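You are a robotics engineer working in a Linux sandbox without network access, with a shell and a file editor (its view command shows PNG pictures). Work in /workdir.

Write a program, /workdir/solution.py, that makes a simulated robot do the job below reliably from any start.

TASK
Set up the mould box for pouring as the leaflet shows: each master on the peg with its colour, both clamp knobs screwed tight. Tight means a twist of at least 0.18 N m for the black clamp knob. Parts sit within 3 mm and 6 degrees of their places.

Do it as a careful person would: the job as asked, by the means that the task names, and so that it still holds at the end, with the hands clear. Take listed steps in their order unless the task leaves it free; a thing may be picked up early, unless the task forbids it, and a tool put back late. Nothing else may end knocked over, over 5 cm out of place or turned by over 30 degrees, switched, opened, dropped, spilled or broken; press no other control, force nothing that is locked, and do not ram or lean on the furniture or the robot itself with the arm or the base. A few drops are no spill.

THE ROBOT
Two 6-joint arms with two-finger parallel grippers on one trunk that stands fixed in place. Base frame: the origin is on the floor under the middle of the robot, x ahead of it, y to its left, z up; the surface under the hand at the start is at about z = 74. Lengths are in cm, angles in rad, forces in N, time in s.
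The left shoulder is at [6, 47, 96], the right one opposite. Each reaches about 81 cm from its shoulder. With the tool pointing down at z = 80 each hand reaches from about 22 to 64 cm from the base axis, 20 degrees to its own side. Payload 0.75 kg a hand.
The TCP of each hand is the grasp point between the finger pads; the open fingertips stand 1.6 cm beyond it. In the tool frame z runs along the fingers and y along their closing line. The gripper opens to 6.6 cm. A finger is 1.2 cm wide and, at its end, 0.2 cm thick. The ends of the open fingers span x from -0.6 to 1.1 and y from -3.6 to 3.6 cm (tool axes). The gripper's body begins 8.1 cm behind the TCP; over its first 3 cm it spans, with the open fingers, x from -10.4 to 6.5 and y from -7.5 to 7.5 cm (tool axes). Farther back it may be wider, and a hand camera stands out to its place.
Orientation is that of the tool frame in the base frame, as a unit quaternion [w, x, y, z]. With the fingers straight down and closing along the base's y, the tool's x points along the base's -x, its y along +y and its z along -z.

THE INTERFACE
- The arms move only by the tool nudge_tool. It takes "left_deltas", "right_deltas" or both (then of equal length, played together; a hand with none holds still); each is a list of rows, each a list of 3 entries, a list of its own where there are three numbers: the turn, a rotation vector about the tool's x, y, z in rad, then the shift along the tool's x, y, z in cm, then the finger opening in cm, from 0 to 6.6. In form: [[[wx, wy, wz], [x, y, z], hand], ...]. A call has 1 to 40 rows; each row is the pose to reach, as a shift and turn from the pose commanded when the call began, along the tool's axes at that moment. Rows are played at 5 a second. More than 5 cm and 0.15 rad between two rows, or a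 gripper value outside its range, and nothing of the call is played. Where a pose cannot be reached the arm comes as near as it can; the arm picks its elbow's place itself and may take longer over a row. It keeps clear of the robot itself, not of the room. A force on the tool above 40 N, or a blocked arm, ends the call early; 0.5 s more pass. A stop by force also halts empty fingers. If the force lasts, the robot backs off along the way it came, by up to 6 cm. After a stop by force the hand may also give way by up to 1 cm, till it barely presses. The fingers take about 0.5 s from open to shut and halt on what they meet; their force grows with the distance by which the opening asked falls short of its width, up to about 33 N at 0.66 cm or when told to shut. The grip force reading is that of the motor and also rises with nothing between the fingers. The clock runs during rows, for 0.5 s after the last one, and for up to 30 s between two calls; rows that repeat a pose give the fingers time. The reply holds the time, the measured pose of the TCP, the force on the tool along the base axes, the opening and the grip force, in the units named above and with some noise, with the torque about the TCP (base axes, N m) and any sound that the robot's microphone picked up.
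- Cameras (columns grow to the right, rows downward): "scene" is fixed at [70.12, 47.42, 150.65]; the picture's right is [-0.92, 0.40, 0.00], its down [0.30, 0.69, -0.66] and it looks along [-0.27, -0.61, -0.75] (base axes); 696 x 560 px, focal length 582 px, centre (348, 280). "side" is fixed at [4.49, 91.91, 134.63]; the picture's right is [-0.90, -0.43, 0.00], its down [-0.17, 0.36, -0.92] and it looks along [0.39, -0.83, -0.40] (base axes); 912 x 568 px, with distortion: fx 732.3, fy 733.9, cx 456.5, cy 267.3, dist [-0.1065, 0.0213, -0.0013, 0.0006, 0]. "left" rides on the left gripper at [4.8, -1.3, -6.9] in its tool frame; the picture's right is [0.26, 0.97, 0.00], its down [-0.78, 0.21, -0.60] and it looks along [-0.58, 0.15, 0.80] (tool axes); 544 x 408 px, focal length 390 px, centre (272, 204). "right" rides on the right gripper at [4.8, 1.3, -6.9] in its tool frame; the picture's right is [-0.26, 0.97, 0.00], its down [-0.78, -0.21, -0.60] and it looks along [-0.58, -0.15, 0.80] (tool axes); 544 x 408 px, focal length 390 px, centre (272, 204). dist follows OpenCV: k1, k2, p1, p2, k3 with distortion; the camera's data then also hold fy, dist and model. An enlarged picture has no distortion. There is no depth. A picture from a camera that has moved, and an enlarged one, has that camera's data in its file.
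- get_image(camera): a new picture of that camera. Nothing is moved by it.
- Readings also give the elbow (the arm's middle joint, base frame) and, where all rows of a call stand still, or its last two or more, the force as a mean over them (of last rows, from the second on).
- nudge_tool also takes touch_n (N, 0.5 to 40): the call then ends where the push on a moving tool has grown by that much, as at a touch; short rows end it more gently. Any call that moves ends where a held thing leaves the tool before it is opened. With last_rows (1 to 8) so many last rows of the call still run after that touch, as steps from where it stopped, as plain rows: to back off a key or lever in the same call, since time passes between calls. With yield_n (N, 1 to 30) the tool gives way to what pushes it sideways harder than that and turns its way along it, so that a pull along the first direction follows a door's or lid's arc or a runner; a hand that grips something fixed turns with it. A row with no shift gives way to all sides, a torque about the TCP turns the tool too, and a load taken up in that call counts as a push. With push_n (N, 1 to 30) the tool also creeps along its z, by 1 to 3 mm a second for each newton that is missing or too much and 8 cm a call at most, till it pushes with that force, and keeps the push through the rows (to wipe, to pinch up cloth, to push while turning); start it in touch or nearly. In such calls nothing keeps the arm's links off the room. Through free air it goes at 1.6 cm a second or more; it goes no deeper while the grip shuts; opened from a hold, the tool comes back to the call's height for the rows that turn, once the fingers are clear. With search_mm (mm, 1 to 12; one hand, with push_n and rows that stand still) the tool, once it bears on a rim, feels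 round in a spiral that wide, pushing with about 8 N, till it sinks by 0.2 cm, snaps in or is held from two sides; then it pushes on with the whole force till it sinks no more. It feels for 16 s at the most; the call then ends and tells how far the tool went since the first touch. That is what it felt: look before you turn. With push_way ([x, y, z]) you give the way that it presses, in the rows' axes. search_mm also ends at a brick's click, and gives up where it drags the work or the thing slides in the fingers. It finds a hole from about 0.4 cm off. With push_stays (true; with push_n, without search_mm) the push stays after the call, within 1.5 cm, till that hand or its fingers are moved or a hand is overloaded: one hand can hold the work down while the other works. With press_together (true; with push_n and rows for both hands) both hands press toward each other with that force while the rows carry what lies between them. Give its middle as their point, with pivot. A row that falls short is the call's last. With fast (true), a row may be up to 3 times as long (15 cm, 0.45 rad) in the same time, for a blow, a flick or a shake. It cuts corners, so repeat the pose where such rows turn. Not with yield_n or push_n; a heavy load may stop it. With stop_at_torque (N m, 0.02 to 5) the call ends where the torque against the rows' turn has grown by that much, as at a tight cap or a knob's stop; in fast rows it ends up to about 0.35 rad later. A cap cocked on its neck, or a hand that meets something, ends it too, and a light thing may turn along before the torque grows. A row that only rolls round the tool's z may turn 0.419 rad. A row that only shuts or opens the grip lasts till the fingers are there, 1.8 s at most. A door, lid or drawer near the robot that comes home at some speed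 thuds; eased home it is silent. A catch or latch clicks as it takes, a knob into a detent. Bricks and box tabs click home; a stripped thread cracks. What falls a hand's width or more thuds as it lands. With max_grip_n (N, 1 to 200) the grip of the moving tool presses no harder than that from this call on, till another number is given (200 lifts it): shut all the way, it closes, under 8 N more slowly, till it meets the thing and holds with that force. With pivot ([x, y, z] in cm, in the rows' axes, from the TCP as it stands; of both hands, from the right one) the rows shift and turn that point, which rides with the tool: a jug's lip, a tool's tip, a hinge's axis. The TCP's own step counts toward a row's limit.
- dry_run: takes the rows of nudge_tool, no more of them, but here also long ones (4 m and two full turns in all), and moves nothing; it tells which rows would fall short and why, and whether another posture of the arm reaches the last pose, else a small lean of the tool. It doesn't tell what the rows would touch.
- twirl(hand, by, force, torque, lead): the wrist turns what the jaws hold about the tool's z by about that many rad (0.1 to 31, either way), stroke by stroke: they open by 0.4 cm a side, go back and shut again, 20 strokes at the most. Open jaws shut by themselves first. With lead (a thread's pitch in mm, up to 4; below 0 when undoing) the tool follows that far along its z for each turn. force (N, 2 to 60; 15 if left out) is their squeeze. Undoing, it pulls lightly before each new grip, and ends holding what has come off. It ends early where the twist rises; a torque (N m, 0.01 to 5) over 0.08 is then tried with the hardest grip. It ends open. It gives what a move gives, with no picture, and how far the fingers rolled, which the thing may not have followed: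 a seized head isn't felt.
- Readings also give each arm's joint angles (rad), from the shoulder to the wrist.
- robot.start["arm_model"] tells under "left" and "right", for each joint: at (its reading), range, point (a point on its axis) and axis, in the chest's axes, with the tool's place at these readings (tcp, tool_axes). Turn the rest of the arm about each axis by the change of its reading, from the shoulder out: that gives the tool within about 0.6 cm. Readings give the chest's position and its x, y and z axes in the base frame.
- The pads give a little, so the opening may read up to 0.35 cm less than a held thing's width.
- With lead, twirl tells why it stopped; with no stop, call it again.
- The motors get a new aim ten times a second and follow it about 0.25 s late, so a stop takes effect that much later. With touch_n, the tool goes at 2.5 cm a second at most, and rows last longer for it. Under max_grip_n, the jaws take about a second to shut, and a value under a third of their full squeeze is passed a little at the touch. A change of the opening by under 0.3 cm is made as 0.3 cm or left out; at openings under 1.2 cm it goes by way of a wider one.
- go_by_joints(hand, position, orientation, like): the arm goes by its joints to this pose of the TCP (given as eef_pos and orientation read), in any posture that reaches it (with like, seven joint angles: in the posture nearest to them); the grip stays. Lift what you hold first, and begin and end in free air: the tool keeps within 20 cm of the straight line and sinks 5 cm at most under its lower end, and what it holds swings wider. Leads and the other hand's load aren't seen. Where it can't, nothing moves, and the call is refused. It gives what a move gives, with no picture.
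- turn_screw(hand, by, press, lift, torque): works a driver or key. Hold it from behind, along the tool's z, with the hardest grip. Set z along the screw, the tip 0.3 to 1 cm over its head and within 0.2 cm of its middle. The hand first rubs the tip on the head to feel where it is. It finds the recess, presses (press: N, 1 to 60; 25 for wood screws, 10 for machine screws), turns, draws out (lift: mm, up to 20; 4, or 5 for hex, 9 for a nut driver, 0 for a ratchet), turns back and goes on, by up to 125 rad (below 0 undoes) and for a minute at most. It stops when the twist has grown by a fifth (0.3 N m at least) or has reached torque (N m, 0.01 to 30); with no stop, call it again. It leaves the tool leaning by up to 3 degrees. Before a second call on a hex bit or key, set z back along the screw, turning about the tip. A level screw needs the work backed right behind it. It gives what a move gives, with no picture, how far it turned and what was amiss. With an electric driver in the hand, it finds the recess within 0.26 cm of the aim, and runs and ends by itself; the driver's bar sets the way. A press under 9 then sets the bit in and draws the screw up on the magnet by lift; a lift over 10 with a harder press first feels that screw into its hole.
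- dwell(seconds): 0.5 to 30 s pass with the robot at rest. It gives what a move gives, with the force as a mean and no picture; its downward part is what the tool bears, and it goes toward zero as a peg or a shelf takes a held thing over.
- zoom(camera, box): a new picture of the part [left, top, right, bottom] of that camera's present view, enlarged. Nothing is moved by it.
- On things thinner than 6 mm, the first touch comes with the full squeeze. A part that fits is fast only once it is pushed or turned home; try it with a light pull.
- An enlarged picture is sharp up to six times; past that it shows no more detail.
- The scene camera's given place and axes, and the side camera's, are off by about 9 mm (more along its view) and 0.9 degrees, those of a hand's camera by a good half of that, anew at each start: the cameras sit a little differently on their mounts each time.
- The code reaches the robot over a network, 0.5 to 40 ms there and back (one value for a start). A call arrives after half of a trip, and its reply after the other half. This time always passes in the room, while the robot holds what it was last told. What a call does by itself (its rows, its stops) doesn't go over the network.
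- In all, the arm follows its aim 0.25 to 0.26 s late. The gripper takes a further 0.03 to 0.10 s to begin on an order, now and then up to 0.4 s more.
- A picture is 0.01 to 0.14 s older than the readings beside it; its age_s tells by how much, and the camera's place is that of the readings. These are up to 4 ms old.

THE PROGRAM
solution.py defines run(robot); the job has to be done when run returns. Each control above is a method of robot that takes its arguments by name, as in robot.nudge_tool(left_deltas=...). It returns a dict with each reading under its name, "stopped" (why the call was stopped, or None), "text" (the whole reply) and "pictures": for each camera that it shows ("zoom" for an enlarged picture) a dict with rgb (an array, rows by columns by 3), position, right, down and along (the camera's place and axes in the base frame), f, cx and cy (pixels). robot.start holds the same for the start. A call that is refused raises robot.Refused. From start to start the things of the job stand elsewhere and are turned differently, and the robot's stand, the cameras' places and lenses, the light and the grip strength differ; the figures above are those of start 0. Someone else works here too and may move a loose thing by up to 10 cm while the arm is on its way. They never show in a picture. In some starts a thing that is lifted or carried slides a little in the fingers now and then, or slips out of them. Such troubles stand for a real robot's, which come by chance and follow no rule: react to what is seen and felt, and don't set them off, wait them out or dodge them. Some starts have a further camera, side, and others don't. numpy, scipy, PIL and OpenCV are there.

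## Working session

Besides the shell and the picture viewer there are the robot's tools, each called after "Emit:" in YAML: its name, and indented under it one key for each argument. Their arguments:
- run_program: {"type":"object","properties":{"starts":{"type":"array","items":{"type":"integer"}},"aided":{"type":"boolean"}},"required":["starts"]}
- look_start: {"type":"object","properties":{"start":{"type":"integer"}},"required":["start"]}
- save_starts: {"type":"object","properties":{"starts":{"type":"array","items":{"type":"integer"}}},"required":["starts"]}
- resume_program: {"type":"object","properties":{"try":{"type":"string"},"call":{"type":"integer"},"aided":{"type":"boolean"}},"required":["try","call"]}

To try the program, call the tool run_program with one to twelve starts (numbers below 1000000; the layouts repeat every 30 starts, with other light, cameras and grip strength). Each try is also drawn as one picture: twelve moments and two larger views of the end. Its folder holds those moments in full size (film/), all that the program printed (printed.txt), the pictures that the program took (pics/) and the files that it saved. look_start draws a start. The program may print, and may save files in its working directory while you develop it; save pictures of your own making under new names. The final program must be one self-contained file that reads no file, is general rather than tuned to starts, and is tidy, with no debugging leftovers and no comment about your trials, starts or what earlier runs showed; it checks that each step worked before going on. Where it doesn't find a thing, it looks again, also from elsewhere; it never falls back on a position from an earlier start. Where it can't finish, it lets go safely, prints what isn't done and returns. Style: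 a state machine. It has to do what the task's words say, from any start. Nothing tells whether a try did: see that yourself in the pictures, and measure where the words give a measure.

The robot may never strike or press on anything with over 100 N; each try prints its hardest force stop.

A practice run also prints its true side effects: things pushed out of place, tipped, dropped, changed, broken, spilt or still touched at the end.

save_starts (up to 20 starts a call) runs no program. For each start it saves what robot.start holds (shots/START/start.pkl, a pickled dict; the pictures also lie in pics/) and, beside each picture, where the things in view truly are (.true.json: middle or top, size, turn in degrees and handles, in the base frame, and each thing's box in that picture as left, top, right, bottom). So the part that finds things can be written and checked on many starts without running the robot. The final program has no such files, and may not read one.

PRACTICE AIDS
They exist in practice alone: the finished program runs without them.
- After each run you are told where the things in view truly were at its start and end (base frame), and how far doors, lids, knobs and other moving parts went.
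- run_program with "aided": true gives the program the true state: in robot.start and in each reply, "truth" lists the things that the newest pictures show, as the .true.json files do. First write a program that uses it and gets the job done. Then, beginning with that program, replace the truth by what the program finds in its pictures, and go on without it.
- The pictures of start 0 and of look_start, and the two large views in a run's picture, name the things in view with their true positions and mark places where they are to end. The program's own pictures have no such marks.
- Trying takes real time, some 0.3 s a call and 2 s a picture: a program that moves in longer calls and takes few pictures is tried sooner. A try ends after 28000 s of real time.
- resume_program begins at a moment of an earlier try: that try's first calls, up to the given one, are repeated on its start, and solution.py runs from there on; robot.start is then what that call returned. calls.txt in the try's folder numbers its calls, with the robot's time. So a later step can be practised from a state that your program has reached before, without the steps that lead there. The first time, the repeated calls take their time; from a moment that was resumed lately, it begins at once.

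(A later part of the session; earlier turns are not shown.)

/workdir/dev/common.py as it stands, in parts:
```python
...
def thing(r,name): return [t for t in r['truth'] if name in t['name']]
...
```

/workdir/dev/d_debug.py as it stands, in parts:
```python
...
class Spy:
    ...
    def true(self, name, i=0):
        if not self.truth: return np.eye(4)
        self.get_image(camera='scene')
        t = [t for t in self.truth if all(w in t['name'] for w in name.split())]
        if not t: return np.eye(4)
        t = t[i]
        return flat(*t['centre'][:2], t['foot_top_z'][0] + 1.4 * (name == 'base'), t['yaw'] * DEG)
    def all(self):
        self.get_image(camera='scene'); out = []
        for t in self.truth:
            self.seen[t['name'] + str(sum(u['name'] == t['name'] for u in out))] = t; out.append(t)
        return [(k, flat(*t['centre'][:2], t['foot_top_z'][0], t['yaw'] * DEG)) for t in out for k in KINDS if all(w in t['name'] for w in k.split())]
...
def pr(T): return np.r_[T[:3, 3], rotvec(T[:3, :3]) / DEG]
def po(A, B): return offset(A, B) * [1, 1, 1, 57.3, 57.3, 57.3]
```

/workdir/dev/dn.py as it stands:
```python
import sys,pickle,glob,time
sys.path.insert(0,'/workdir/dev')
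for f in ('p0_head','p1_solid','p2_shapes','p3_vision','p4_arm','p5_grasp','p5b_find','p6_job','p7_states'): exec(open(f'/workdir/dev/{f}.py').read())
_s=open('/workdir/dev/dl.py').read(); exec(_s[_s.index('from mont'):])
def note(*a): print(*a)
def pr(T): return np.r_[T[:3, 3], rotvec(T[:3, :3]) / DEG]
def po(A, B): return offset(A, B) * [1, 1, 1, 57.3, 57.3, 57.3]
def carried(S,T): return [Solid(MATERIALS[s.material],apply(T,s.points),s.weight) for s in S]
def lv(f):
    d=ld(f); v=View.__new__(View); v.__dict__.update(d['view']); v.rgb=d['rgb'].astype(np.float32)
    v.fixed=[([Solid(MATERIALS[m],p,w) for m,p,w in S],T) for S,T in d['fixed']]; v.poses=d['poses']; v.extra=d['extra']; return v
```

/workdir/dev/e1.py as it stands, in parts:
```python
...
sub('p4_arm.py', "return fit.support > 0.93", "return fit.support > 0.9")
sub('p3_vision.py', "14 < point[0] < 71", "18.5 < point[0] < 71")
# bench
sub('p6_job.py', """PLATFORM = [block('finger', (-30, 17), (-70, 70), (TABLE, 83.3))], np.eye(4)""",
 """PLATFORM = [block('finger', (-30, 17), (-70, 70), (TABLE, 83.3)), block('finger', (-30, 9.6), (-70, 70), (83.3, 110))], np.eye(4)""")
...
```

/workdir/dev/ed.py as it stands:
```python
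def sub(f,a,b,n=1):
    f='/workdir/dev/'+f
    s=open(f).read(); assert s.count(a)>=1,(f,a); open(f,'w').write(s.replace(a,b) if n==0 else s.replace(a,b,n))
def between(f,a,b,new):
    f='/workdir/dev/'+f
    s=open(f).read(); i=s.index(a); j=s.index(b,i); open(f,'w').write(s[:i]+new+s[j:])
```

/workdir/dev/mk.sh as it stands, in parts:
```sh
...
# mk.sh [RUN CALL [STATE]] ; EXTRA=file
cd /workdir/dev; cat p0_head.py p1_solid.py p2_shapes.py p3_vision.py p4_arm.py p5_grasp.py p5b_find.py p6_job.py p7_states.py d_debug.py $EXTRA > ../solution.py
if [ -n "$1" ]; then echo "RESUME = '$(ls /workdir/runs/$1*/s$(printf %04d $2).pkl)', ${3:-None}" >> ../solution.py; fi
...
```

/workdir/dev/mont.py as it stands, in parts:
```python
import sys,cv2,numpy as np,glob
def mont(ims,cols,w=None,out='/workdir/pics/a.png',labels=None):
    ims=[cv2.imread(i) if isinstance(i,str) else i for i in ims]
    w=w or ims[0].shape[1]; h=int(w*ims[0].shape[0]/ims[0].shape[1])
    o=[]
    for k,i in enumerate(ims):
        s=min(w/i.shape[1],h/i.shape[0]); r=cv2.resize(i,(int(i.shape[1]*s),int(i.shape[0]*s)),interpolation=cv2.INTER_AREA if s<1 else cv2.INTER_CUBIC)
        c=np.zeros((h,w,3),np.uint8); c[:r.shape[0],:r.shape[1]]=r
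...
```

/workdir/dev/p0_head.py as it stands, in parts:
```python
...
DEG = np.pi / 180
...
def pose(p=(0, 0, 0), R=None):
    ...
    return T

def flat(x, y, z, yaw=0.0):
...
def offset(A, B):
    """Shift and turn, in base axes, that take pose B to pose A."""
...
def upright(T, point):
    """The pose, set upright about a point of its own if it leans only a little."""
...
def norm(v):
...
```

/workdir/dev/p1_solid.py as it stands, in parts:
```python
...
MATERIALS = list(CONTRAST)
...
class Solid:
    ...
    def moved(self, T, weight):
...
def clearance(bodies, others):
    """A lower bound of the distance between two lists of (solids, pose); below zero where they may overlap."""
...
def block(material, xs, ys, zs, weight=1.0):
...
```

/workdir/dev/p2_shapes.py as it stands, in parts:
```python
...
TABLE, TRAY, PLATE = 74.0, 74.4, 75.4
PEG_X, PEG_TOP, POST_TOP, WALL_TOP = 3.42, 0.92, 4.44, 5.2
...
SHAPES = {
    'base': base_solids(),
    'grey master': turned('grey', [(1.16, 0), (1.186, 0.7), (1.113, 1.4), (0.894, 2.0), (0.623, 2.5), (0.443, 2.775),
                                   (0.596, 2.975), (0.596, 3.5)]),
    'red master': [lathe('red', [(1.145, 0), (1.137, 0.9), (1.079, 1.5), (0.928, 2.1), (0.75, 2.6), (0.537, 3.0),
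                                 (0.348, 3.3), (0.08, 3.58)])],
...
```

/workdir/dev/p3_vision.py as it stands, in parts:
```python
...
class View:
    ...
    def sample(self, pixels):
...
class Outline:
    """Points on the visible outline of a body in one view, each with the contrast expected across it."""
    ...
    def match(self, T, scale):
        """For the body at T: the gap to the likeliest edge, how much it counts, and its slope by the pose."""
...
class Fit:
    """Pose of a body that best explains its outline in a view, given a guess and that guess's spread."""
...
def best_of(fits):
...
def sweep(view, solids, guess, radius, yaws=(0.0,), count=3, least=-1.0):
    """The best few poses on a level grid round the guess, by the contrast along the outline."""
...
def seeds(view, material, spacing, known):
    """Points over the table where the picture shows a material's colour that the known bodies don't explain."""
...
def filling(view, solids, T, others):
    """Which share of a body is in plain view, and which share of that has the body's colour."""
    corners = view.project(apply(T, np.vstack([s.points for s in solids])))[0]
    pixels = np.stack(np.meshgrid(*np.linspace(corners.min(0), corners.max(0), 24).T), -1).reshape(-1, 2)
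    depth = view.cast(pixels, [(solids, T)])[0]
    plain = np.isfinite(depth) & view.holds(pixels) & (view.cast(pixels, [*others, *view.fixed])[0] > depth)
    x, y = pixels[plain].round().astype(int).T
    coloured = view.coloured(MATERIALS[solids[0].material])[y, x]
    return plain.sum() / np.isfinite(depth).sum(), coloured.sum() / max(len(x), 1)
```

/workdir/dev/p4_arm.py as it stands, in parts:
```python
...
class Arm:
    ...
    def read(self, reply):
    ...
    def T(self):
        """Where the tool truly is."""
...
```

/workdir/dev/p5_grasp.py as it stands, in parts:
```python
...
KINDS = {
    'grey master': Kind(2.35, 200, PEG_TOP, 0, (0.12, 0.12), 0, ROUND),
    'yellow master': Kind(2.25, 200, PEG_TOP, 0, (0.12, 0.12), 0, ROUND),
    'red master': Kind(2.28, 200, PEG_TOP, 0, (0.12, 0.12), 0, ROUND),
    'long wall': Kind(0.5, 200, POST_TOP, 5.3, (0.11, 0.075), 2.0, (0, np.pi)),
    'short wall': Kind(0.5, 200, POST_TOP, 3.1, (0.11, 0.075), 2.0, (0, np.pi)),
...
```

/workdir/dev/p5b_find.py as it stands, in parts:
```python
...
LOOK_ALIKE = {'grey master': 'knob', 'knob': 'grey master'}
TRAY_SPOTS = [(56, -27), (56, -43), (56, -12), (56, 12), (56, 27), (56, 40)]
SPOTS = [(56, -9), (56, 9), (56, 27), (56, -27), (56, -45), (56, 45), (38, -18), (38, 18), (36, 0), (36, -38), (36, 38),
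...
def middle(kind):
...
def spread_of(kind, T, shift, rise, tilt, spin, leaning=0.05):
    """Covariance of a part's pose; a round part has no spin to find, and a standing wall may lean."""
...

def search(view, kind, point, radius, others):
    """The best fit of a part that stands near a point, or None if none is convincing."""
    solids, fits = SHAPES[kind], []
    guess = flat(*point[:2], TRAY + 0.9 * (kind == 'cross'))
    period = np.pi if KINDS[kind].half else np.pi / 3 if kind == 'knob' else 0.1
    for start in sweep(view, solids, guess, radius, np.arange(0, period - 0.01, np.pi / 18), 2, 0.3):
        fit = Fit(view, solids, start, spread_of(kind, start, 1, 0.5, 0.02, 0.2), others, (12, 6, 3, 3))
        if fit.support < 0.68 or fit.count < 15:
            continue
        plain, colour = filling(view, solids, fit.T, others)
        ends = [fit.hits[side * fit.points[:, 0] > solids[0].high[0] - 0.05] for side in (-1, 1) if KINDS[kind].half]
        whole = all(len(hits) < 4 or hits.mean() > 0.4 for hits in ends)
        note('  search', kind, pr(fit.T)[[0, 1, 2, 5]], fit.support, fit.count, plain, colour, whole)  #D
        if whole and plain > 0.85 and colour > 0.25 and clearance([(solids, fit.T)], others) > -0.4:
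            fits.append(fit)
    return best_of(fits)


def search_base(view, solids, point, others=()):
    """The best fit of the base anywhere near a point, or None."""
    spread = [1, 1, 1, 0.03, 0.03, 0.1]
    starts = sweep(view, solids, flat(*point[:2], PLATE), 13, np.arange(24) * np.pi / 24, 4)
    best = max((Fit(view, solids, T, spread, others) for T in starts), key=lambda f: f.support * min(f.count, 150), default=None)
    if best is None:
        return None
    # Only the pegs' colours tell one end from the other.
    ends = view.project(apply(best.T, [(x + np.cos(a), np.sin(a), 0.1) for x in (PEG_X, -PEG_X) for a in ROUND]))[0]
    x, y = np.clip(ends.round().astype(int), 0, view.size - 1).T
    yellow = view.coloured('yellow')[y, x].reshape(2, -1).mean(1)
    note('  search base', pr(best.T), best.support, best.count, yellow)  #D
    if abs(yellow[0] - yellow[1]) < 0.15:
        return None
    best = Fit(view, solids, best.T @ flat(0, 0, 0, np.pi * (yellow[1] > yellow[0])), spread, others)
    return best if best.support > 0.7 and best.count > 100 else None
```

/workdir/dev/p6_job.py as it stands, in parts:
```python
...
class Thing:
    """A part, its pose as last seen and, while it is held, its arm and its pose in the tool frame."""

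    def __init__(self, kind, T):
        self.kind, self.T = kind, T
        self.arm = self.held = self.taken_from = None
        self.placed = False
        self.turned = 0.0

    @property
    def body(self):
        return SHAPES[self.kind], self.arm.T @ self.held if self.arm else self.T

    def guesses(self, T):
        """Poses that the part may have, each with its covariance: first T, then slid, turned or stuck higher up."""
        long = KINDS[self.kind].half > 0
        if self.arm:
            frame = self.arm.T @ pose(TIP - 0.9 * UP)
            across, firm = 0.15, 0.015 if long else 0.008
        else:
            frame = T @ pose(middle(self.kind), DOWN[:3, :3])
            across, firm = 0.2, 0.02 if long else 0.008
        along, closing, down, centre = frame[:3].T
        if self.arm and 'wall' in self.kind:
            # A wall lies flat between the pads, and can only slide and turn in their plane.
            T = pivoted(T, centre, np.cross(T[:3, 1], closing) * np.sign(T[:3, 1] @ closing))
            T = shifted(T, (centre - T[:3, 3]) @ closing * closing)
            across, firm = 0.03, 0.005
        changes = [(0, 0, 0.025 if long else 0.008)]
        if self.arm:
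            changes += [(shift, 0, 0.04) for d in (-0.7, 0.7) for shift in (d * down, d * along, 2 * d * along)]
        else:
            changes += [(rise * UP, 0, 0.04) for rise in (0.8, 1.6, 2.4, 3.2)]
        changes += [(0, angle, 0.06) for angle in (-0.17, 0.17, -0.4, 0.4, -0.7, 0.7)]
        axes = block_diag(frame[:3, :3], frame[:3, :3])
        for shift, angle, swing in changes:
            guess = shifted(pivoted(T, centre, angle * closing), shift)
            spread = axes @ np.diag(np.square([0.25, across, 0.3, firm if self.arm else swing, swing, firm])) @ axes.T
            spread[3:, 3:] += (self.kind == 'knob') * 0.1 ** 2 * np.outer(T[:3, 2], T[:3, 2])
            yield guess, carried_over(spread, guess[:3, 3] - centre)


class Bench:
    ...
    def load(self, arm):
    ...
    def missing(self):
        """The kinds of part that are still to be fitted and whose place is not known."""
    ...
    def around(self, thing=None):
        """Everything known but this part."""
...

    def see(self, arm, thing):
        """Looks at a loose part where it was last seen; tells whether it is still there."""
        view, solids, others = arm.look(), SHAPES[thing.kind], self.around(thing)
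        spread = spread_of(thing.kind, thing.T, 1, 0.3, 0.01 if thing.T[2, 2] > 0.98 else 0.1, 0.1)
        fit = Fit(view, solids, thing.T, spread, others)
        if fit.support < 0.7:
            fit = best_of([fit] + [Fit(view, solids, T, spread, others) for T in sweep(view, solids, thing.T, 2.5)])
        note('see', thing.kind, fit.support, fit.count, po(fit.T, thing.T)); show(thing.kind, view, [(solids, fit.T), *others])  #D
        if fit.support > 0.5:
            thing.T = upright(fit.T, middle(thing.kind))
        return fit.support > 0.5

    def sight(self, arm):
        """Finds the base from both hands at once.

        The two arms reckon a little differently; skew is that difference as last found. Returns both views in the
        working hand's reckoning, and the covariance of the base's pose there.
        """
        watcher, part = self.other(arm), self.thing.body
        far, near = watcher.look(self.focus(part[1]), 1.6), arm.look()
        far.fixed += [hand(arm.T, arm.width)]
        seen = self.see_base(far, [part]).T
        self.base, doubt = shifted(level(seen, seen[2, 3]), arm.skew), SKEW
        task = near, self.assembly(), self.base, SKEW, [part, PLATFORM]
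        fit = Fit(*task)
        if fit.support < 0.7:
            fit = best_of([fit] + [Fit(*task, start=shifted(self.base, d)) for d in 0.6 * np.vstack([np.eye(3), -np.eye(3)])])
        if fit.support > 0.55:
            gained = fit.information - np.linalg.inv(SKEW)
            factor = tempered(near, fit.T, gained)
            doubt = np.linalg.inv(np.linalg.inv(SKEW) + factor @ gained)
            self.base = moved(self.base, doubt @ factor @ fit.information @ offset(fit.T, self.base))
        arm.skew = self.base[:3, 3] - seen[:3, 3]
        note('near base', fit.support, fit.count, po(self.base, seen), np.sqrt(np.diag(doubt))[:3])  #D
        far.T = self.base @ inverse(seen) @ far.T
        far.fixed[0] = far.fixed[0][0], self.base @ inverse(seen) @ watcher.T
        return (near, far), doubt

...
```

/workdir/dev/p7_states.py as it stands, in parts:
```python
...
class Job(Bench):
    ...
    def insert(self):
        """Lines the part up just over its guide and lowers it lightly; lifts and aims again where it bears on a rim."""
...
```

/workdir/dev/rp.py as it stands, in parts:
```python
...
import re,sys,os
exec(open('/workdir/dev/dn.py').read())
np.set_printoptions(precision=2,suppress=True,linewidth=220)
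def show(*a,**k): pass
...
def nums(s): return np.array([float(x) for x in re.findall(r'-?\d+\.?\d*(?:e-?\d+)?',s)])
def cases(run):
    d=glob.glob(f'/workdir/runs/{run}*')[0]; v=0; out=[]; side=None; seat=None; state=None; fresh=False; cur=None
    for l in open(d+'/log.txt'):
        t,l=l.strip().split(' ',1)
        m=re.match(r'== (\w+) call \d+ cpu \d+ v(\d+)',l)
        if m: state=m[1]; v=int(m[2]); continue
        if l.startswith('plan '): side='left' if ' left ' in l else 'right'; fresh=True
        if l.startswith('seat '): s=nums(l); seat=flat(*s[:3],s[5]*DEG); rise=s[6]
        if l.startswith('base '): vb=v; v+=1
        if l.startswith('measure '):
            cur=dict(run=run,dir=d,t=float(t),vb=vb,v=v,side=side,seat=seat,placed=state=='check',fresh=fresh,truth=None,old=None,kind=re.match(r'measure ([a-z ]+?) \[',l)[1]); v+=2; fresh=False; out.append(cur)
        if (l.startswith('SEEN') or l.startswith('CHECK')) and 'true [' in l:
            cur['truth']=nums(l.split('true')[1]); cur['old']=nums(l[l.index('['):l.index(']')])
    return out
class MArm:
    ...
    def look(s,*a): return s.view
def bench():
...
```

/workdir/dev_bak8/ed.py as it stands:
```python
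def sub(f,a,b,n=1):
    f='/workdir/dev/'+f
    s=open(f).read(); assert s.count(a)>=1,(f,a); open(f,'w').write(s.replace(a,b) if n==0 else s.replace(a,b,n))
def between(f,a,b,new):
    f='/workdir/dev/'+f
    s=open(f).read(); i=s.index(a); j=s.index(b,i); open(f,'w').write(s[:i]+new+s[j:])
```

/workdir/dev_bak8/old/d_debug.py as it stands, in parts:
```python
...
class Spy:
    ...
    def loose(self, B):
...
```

```bash
cd /workdir; cat > /tmp/e.py <<'E'
import sys; sys.path.insert(0,'/workdir/dev')
from ed import *
between('p5b_find.py','def search(view','def search_base(','''def convincing(fit, kind, others):
    """Whether a fit shows such a part and no shadow or look-alike: by its outline, its colour and its ends."""
    solids, view = SHAPES[kind], fit.view
    if fit.support < (0.8 if kind in LOOK_ALIKE else 0.68) or fit.count < 15:
        return False
    ends = [fit.hits[side * fit.points[:, 0] > solids[0].high[0] - 0.05] for side in (-1, 1) if KINDS[kind].half]
    beyond = [filling(view, [BEYOND], fit.T @ pose((side * (solids[0].high[0] + 1), 0, 0)), [(solids, fit.T), *others])[1]
              for side in (-1, 1) if 'wall' in kind]
    colour = filling(view, solids, fit.T, others)[1]
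    note('  convincing', kind, pr(fit.T)[[0, 1, 2, 5]], fit.support, fit.count, filling(view, solids, fit.T, ())[0], colour, [(len(h), int(h.sum())) for h in ends], np.array(beyond))  #D
    return colour > 0.4 and all(len(hits) < 4 or hits.mean() > 0.4 for hits in ends) and max(beyond, default=0) < 0.7


def search(view, kind, point, radius, others):
    """The best fit of a part that stands in full view near a point, or None if none is convincing."""
    solids, fits = SHAPES[kind], []
    guess = flat(*point[:2], TRAY + 0.9 * (kind == 'cross'))
    period = np.pi if KINDS[kind].half else np.pi / 3 if kind == 'knob' else 0.1
    for start in sweep(view, solids, guess, radius, np.arange(0, period - 0.01, np.pi / 18), 2, 0.3):
        fit = Fit(view, solids, start, spread_of(kind, start, 1, 0.5, 0.02, 0.2), others, (12, 6, 3, 3))
        if (convincing(fit, kind, others) and filling(view, solids, fit.T, ())[0] > (0.85 if kind == 'cross' else 0.98)
                and clearance([(solids, fit.T)], others) > -0.4):
            fits.append(fit)
    return best_of(fits)


''')
sub('p5b_find.py',"TRAY_SPOTS =","BEYOND = block('blue', (-0.5, 0.5), (-0.25, 0.25), (1, WALL_TOP))\nTRAY_SPOTS =")
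sub('p3_vision.py',"return plain.sum() / np.isfinite(depth).sum(), coloured","return plain.sum() / max(np.isfinite(depth).sum(), 1), coloured")
E
python3 /tmp/e.py
cat > dev/r7.py <<'E'
# replay first survey
exec(open('/workdir/dev/rp.py').read().split("if __name__")[0])
import json
LOG=[]
def note(*a): LOG.append(a)
for d in sorted(g for a in sys.argv[1:] for g in glob.glob(f'/workdir/runs/{a}*')):
    N=int(d.split('start')[1]); tr=json.load(open(glob.glob(f'/workdir/shots/{N%30}/**/*scene*.true.json',recursive=True)[0])); tr=tr if isinstance(tr,list) else tr['things']
    L=open(d+'/log.txt').read(); m=re.search(r'== survey call \d+ cpu \d+ v(\d+)',L)
    if not m: continue
    z=re.search(r'zero .*\] \[(.*?)\] \[',L[:m.start()].splitlines()[-2]); B=nums(z[1]) if z else None
    b=bench(); b.done=set(); b.base=flat(B[0],B[1],PLATE,B[5]*DEG); v=int(m[1]); n=0; bad=[]
    while os.path.exists(f'{d}/v{v:03d}_survey.pkl'):
        view=lv(f'{d}/v{v:03d}_survey.pkl'); v+=1; n+=1
        for kind in b.missing():
            radius = 0.8 * KINDS[kind].half + 1.5
            for point in seeds(view, MATERIALS[SHAPES[kind][0].material], radius, b.around()):
                fit = kind in b.missing() and search(view, kind, point, radius, b.around())
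                rival = fit and kind in LOOK_ALIKE and search(view, LOOK_ALIKE[kind], fit.T[:3, 3], radius, b.around())
                if fit and not (rival and rival.support > fit.support):
                    b.loose.append(Thing(kind, fit.T))
                    e=min([norm(t['centre'][:2]-fit.T[:2,3]) for t in tr if all(w in t['name'] for w in kind.split())],default=0)
                    if e>2: bad.append((kind,v-1,round(e,1),[a[2:] for a in LOG if np.allclose(a[2],pr(fit.T)[[0,1,2,5]])]))
    print(d[-11:],n,'missing',b.missing(),'BAD' if bad else '',bad or '')
E
export OMP_NUM_THREADS=1; (python3 dev/r7.py 028 030 033 > /tmp/a.txt & python3 dev/r7.py 034 > /tmp/b.txt; wait); cat /tmp/a.txt /tmp/b.txt | cut -c1-260
```

```text
028_start40 2 missing ['grey master', 'yellow master', 'red master', 'long wall', 'short wall']  
028_start41 1 missing ['grey master', 'yellow master', 'red master', 'long wall', 'short wall']  
028_start51 1 missing ['grey master', 'yellow master', 'red master', 'long wall', 'short wall'] BAD [('cup', 12, 2.1, [(array([ 47.85, -25.07,  73.69,  -0.  ]), 0.9318181818181818, 44, np.float64(1.0), np.float64(0.8038740920096852), [], array([], dtype=float6
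030_start44 7 missing []  
030_start45 5 missing [] BAD [('short wall', 21, 2.0, [(array([57.39, 26.82, 74.04, 91.72]), 0.8627450980392157, 51, np.float64(0.9860788863109049), np.float64(0.8611764705882353), [(8, 8), (12, 12)], array([0., 0.]))])]
030_start46 5 missing []  
030_start47 5 missing []  
033_start45 5 missing []  
033_start46 5 missing []  
033_start60 4 missing []  
033_start61 7 missing []  
034_start62 12 missing []  
034_start63 5 missing []  
034_start64 7 missing []  
034_start65 5 missing [] BAD [('grey master', 14, 41.1, [(array([ 49.58, -20.27,  74.44,  -0.  ]), 0.825, 40, np.float64(1.0), np.float64(0.7858942065491183), [], array([], dtype=float64))])]
034_start66 5 missing ['long wall']  
034_start67 17 missing []  
034_start68 5 missing []  
034_start69 15 missing []  
```

```bash
cd /workdir; cat > dev/r8.py <<'E'
exec(open('/workdir/dev/rp.py').read().split("if __name__")[0])
# chroma of grey master vs surroundings in see views
for d in sorted(glob.glob('/workdir/runs/03[034]*')):
    out=[]
    for f in sorted(glob.glob(d+'/v*_grey_master.pkl'))[:6]:
        v=lv(f); T=v.poses[0]; S=SHAPES['grey master']
        fit=Fit(v,S,T,np.full(6,1e-3),(),(3,))
        o=Outline(v,S,T)
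        if not len(o.points): continue
        a,b=(np.log(v.sample((o.pixel+k*o.normal)[None])[0]+12) for k in (-5,5))
        dd=np.median(a-b,0)
        out.append(f'{fit.support:.2f}/{dd.mean():.2f}/{dd[2]-dd[0]:.2f}')
    print(d[-11:],*out)
E
python3 dev/r8.py; ./v 034_start65 2 600 14 19 20 21 
```

```text
030_start44 0.49/-0.79/0.00
030_start45 0.86/-0.37/0.08 0.88/-0.37/-0.00
030_start46 0.80/-0.35/0.11 0.74/-0.15/0.11 0.85/-0.21/0.15 0.60/0.29/0.03
030_start47 0.97/-0.42/0.09 0.65/-0.28/0.02
033_start45 0.82/-0.40/0.09 0.92/-0.39/0.05
033_start46 0.95/-0.34/0.09 0.58/-0.19/0.05
033_start60 0.97/-0.19/0.14 0.78/-0.19/0.13
033_start61 0.87/-0.37/0.08 0.70/-0.29/0.02
034_start62 0.95/-0.22/0.12 0.78/-0.22/0.11
034_start63 0.92/-0.41/0.08 0.96/-0.36/0.07
034_start64 0.90/-0.32/0.10 0.69/-0.36/0.02
034_start65 0.39/0.03/-0.02 0.19/-0.03/-0.04 0.15/-0.05/0.09 0.16/-0.07/0.09 0.21/-0.07/0.04 0.20/0.02/0.05
034_start66 1.00/-0.69/0.07 0.93/-0.40/0.08
034_start67 1.00/-0.39/0.10 0.58/-0.28/0.02
034_start68 0.92/-0.48/0.06 0.21/-0.10/-0.02 0.87/-0.38/0.11 0.38/0.18/0.02 0.92/-0.38/0.08 0.79/-0.22/0.08
034_start69 0.92/-0.40/0.07 0.79/-0.27/0.04
```

View /workdir/pics/a.png

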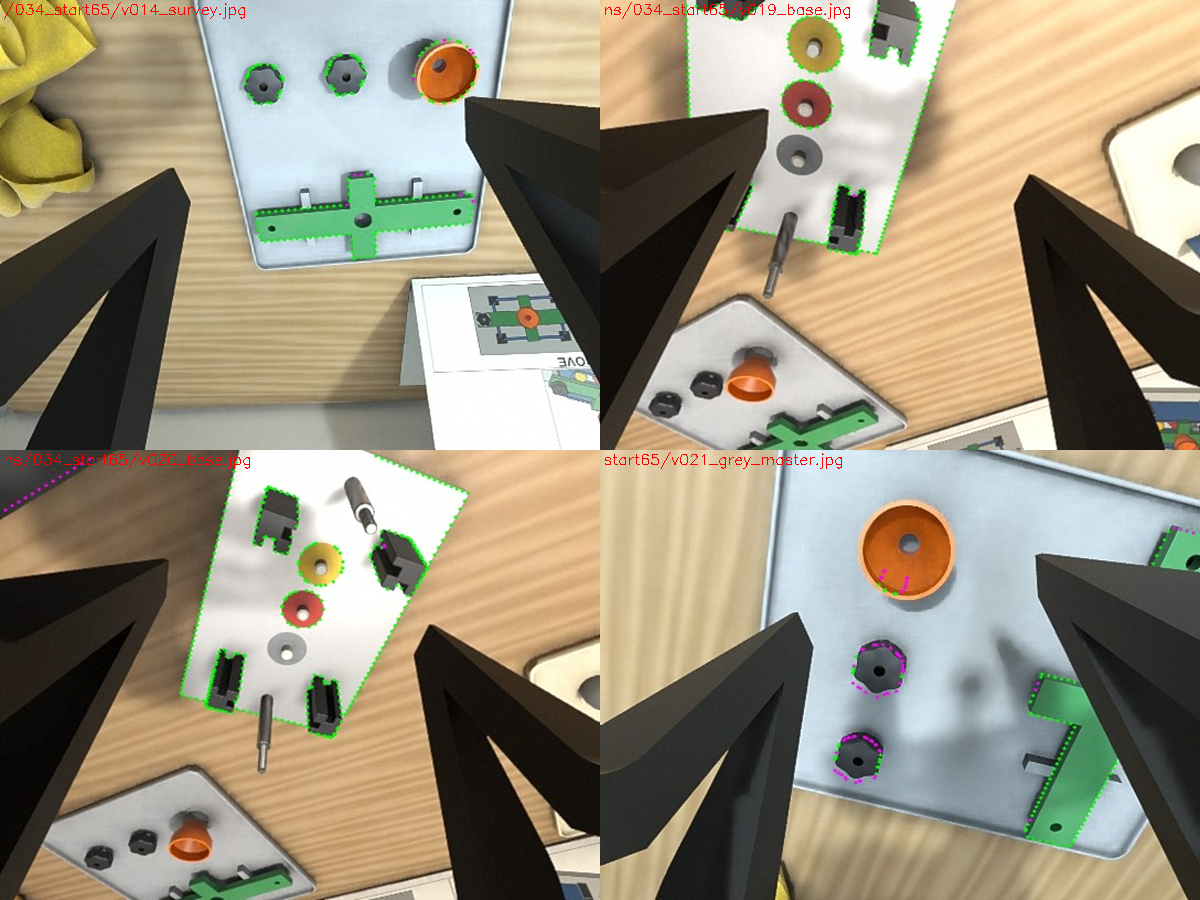

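```bash
cd /workdir; cat > /tmp/e.py <<'E'
import sys; sys.path.insert(0,'/workdir/dev')
from ed import *
sub('p5b_find.py',"    if fit.support < (0.8 if kind in LOOK_ALIKE else 0.68) or fit.count < 15:","    if fit.support < 0.65 or fit.count < 15:")
sub('p5b_find.py',"""        if (convincing(fit, kind, others) and filling(view, solids, fit.T, ())[0] > (0.85 if kind == 'cross' else 0.98)
                and clearance([(solids, fit.T)], others) > -0.4):""","""        if (fit.support > (0.85 if kind in LOOK_ALIKE else 0.68) and convincing(fit, kind, others)
                and filling(view, solids, fit.T, ())[0] > (0.85 if kind == 'cross' else 0.98)
                and clearance([(solids, fit.T)], others) > -0.4):""")
between('p6_job.py','    def see(self, arm, thing):','    def sight(','''    def see(self, arm, thing):
        """Looks at a loose part where it was last seen; tells whether it is still there."""
        view, solids, others = arm.look(), SHAPES[thing.kind], self.around(thing)
        task = view, solids, thing.T, spread_of(thing.kind, thing.T, 1, 0.3, thing.wobble, 0.1), others
        fit = Fit(*task)
        if fit.support < 0.8 or not convincing(fit, thing.kind, others):
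            fits = [fit] + [Fit(*task, start=T) for T in sweep(view, solids, thing.T, 2.5)]
            fit = best_of(fit for fit in fits if convincing(fit, thing.kind, others))
        note('see', thing.kind, *((fit.support, fit.count, po(fit.T, thing.T)) if fit else ('NOT',))); show(thing.kind, view, [(solids, (fit or thing).T), *others])  #D
        if fit:
            thing.T = upright(fit.T, middle(thing.kind))
        return fit is not None

    def see_close(self, arm, thing):
        """Corrects a part's place from just over it, where the fingers hide much of it; tells whether it could."""
        view, solids, others = arm.look(), SHAPES[thing.kind], self.around(thing)
        fit = Fit(view, solids, thing.T, spread_of(thing.kind, thing.T, 0.3, 0.2, thing.wobble, 0.03, 0.03), others)
        note('see close', thing.kind, fit.support, fit.count, po(fit.T, thing.T)); show(thing.kind, view, [(solids, fit.T), *others])  #D
        seen = fit.support > 0.5 and norm(offset(fit.T, thing.T)[:3]) < 1.2
        if seen:
            thing.T = upright(fit.T, middle(thing.kind))
        return seen

''')
sub('p6_job.py','''    def guesses(self, T):''','''    @property
    def wobble(self):
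        """How well the tilt of a loose part is known: well if it stands upright."""
        return 0.01 if self.T[2, 2] > 0.98 else 0.1

    def guesses(self, T):''')
E
python3 /tmp/e.py
cat > dev/r9.py <<'E'
# replay see
exec(open('/workdir/dev/rp.py').read().split("if __name__")[0])
import json
LOG=[]; out=[]
def note(*a): LOG.append(a)
for d in sorted(g for a in sys.argv[2:] for g in glob.glob(f'/workdir/runs/{a}*')):
    N=int(d.split('start')[1]); tr=json.load(open(glob.glob(f'/workdir/shots/{N%30}/**/*scene*.true.json',recursive=True)[0])); tr=tr if isinstance(tr,list) else tr['things']
    tr=[(k,np.array(t['centre'][:2])) for t in tr for k in KINDS if all(w in t['name'] for w in k.split())]
    b=bench(); n=0; cnt=collections.Counter()
    for l in open(d+'/log.txt'):
        t,l=l.strip().split(' ',1)
        m=re.match(r'== (\w+) call \d+ cpu \d+ v(\d+)',l)
        if m: v=int(m[2]); n=0; continue
        m=re.match(r'see (\D+) (\S+) (\S+) \[(.*)\]',l)
        if not m: continue
        kind=m[1]; cnt[kind]+=1
        view=lv(f'{d}/v{v:03d}_{kind.replace(" ","_")}.pkl'); dd=nums(m[4]); v+=1; n+=1
        if cnt[kind]>8: continue
        others=[]
        for T in view.poses[1:]:
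            k,c=min(tr,key=lambda t:norm(t[1]-T[:2,3]))
            if norm(c-T[:2,3])<3 and T[2,3]<75.7: others.append((SHAPES[k],T))
        b.around=lambda t: others; arm=b.arms['left']; arm.view=view
        if n==1: th=Thing(kind,moved(view.poses[0],-dd/[1,1,1,57.3,57.3,57.3])); LOG.clear(); ok=b.see(arm,th); ok1=ok
        elif ok1: ok=b.see_close(arm,th)
        else: continue
        o=po(th.T,view.poses[0])
        if not ok or norm(o[:3])>0.35: print(d[-2:],t,v-1,kind,n,ok,'old',m[2],o[:3],LOG[-1][2:4] if n==2 else [(round(a[3],2),round(a[6],2),a[7],a[8]) for a in LOG if 'conv' in a[0]][:1])
E
export OMP_NUM_THREADS=1; (python3 dev/r9.py x 030 033 034_start6[23] > /tmp/a.txt & python3 dev/r9.py x 034_start6[4-9] > /tmp/b.txt; wait); cat /tmp/a.txt /tmp/b.txt | sed 's/np.float64//g' | cut -c1-160
```

```text
44 116.5 17 grey master 1 False old 0.491 [ 0.13  1.1  -0.19] []
45 377.8 79 short wall 1 False old 0.598 [-0.47 -0.13 -0.04] [(0.73, (0.33), [(15, 15), (12, 12)], array([0., 0.]))]
45 408.8 92 short wall 1 False old 0.373 [-0.06 -0.88  0.03] []
46 221.6 30 grey master 2 False old 0.745 [-2.94  0.55 -0.07] (0.0, 106)
46 293.4 52 red master 2 True old 0.688 [ 0.22 -0.04 -0.33] (0.6935483870967742, 62)
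46 327.3 62 long wall 2 True old 0.938 [ 0.8  -0.17  0.18] (0.7018633540372671, 161)
46 344.0 63 long wall 1 False old 0.903 [-0.88  0.38 -0.22] [(0.99, (0.32), [(17, 17), (17, 17)], array([0.  , 0.02]))]
46 386.2 76 long wall 1 False old 0.893 [-0.25  0.01 -0.01] [(0.89, (0.24), [(18, 18), (20, 20)], array([0.01, 0.  ]))]
46 421.7 89 short wall 1 False old 0.709 [ 0.29  0.03 -0.24] [(0.72, (0.32), [(14, 4), (12, 10)], array([0.01, 0.  ]))]
47 166.6 36 red master 2 False old 0.0 [0.01 0.01 0.  ] (0.0, 64)
47 462.8 131 knob 1 True old 0.902 [-0.19  0.03  0.35] [(0.93, (1.0), [], array([], dtype=float64))]
45 336.4 93 long wall 1 True old 0.867 [ 0.08 -0.49 -0.47] [(0.85, (0.42), [(16, 16), (13, 9)], array([0., 0.]))]
45 337.8 94 long wall 2 True old 0.701 [ 0.08 -0.63 -0.58] (0.8223684210526315, 152)
45 375.6 105 short wall 1 False old 0.732 [ 0.73  0.38 -0.26] [(0.74, (0.39), [(12, 12), (15, 15)], array([0.02, 0.  ]))]
45 429.5 119 short wall 1 False old 0.833 [-0.25 -0.15  0.06] [(0.83, (0.36), [(13, 13), (12, 12)], array([0.09, 0.  ]))]
46 574.1 158 knob 2 False old 0.253 [ 1.84  1.14 -0.05] (0.0, 98)
60 302.7 74 long wall 1 False old 0.743 [-0.81  0.47  0.06] []
60 382.0 99 short wall 2 True old 0.914 [-0.64  0.38  0.31] (0.6982758620689655, 116)
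61 239.4 59 long wall 1 False old 0.853 [-0.01  0.13  0.  ] [(0.97, (0.3), [(18, 18), (18, 18)], array([0.  , 0.02]))]
61 370.0 100 short wall 1 True old 0.808 [-0.66  1.04  0.23] [(0.77, (0.44), [(16, 13), (12, 12)], array([0.  , 0.06]))]
61 371.6 101 short wall 2 True old 0.726 [-0.36  0.72  0.18] (0.8135593220338984, 118)
62 262.1 60 red master 2 False old 0.038 [-0.2   2.66  0.  ] (0.0, 66)
62 344.3 89 long wall 1 True old 0.838 [-0.38  1.4   0.18] [(0.85, (0.82), [(8, 0), (10, 7)], array([0.  , 0.99]))]
62 345.8 90 long wall 2 True old 0.977 [-0.17  1.45  0.03] (1.0, 192)
62 377.2 101 short wall 1 False old 0.85 [-0.11 -0.24 -0.07] [(0.89, (0.38), [(15, 15), (12, 12)], array([0.28, 0.  ]))]
63 234.9 57 long wall 1 False old 0.62 [-0.79 -1.42  0.  ] [(0.66, (0.32), [(3, 3), (7, 1)], array([0.  , 0.98]))]
63 342.1 85 long wall 1 False old 0.721 [ 0.33 -0.22  0.33] [(0.83, (0.36), [(12, 10), (16, 7)], array([0., 0.]))]
63 423.0 109 short wall 1 False old 0.53 [-0.5   0.46  0.05] []
64 376.8 107 long wall 1 False old 0.97 [-0.32  0.39 -0.14] [(0.9, (0.89), [(16, 14), (10, 4)], array([0.42, 0.1 ]))]
65 170.7 21 grey master 1 False old 0.577 [ 1.46 -0.96 -0.01] []
65 185.3 24 grey master 1 False old 0.476 [ 0.3  -2.99  0.02] []
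65 197.4 26 grey master 1 False old 0.476 [ 0.28 -2.96  0.02] []
65 209.2 28 grey master 1 False old 0.579 [ 0.28 -2.99  0.02] []
65 226.7 32 grey master 1 False old 0.564 [-1.43 -0.34  0.03] []
65 545.1 111 long wall 1 False old 0.881 [ 0.05 -0.06  0.18] [(0.88, (0.38), [(16, 16), (11, 11)], array([0., 0.]))]
65 549.7 113 long wall 1 False old 0.858 [-0.05  2.38 -0.04] []
65 555.3 116 long wall 2 True old 0.943 [-0.58 -1.32  0.23] (0.5782312925170068, 147)
65 701.8 164 short wall 1 False old 0.875 [-0.44 -0.22  0.04] [(0.66, (0.31), [(14, 2), (11, 4)], array([0.45, 0.  ]))]
65 1378.3 249 cup 1 False old 0.239 [ 0.92 -2.73  0.  ] []
66 306.9 82 long wall 1 False old 0.973 [-0.17 -0.93  0.04] [(0.98, (0.38), [(20, 19), (24, 24)], array([0.  , 0.28]))]
67 222.9 36 grey master 2 False old 0.607 [-0.18  0.01  0.27] (0.5, 112)
68 119.6 18 grey master 2 False old 0.227 [ 2.13 -1.6   0.01] (0.028037383177570093, 107)
68 129.9 21 grey master 2 False old 0.402 [-0.08  0.    0.01] (0.39215686274509803, 102)
68 159.2 26 grey master 2 False old 0.431 [-0.09 -0.06  0.05] (0.43243243243243246, 111)
68 392.2 106 long wall 1 False old 0.873 [-0.01  0.14  0.02] [(0.95, (0.38), [(16, 16), (11, 11)], array([0., 0.]))]
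68 674.4 229 short wall 1 True old 0.81 [-0.28 -0.58  0.05] [(0.76, (0.49), [(15, 11), (12, 12)], array([0.22, 0.06]))]
68 719.2 247 short wall 1 False old 0.312 [-0.41 -0.02 -0.1 ] []
68 730.7 249 short wall 1 False old 0.738 [ 0.28  0.07 -0.07] []
69 330.2 88 long wall 2 True old 0.6 [-0.45  0.18  0.11] (0.5562913907284768, 151)
```

```bash
cd /workdir; cat > /tmp/e.py <<'E'
import sys; sys.path.insert(0,'/workdir/dev')
from ed import *
sub('p5b_find.py',"return colour > 0.4 and","return colour > 0.2 and")
sub('r9.py',"if not ok or norm(o[:3])>0.35:","if n==1 and (not ok or norm(o[:3])>0.6) and 'wall' in kind:")
E
python3 /tmp/e.py
export OMP_NUM_THREADS=1; (python3 dev/r9.py x 030 033 034_start6[23] > /tmp/a.txt & python3 dev/r9.py x 034_start6[4-9] > /tmp/b.txt; wait); cat /tmp/a.txt /tmp/b.txt | sed 's/np.float64//g' | cut -c1-130; python3 dev/mont.py 3 450 runs/033_start60/v074*.jpg runs/034_start65/v113*.jpg runs/034_start68/v249*.jpg runs/034_start62/v089*.jpg runs/033_start61/v100*.jpg runs/030_start46/v089*.jpg
```

```text
45 408.8 92 short wall 1 False old 0.373 [-0.06 -0.88  0.03] []
46 421.7 89 short wall 1 False old 0.709 [ 0.29  0.03 -0.24] [(0.72, (0.32), [(14, 4), (12, 10)], array([0.01, 0.  ]))]
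45 336.4 93 long wall 1 True old 0.867 [ 0.08 -0.49 -0.47] [(0.85, (0.42), [(16, 16), (13, 9)], array([0., 0.]))]
60 302.7 74 long wall 1 False old 0.743 [-0.81  0.47  0.06] []
61 370.0 100 short wall 1 True old 0.808 [-0.66  1.04  0.23] [(0.77, (0.44), [(16, 13), (12, 12)], array([0.  , 0.06]))]
62 344.3 89 long wall 1 True old 0.838 [-0.38  1.4   0.18] [(0.85, (0.82), [(8, 0), (10, 7)], array([0.  , 0.99]))]
63 234.9 57 long wall 1 False old 0.62 [-0.79 -1.42  0.  ] [(0.66, (0.32), [(3, 3), (7, 1)], array([0.  , 0.98]))]
63 423.0 109 short wall 1 False old 0.53 [-0.5   0.46  0.05] []
64 376.8 107 long wall 1 False old 0.97 [-0.32  0.39 -0.14] [(0.9, (0.89), [(16, 14), (10, 4)], array([0.42, 0.1 ]))]
65 549.7 113 long wall 1 False old 0.858 [-0.05  2.38 -0.04] []
65 701.8 164 short wall 1 False old 0.875 [-0.44 -0.22  0.04] [(0.66, (0.31), [(14, 2), (11, 4)], array([0.45, 0.  ]))]
68 674.4 229 short wall 1 True old 0.81 [-0.28 -0.58  0.05] [(0.76, (0.49), [(15, 11), (12, 12)], array([0.22, 0.06]))]
68 719.2 247 short wall 1 False old 0.312 [-0.41 -0.02 -0.1 ] []
68 730.7 249 short wall 1 False old 0.738 [ 0.28  0.07 -0.07] []
```

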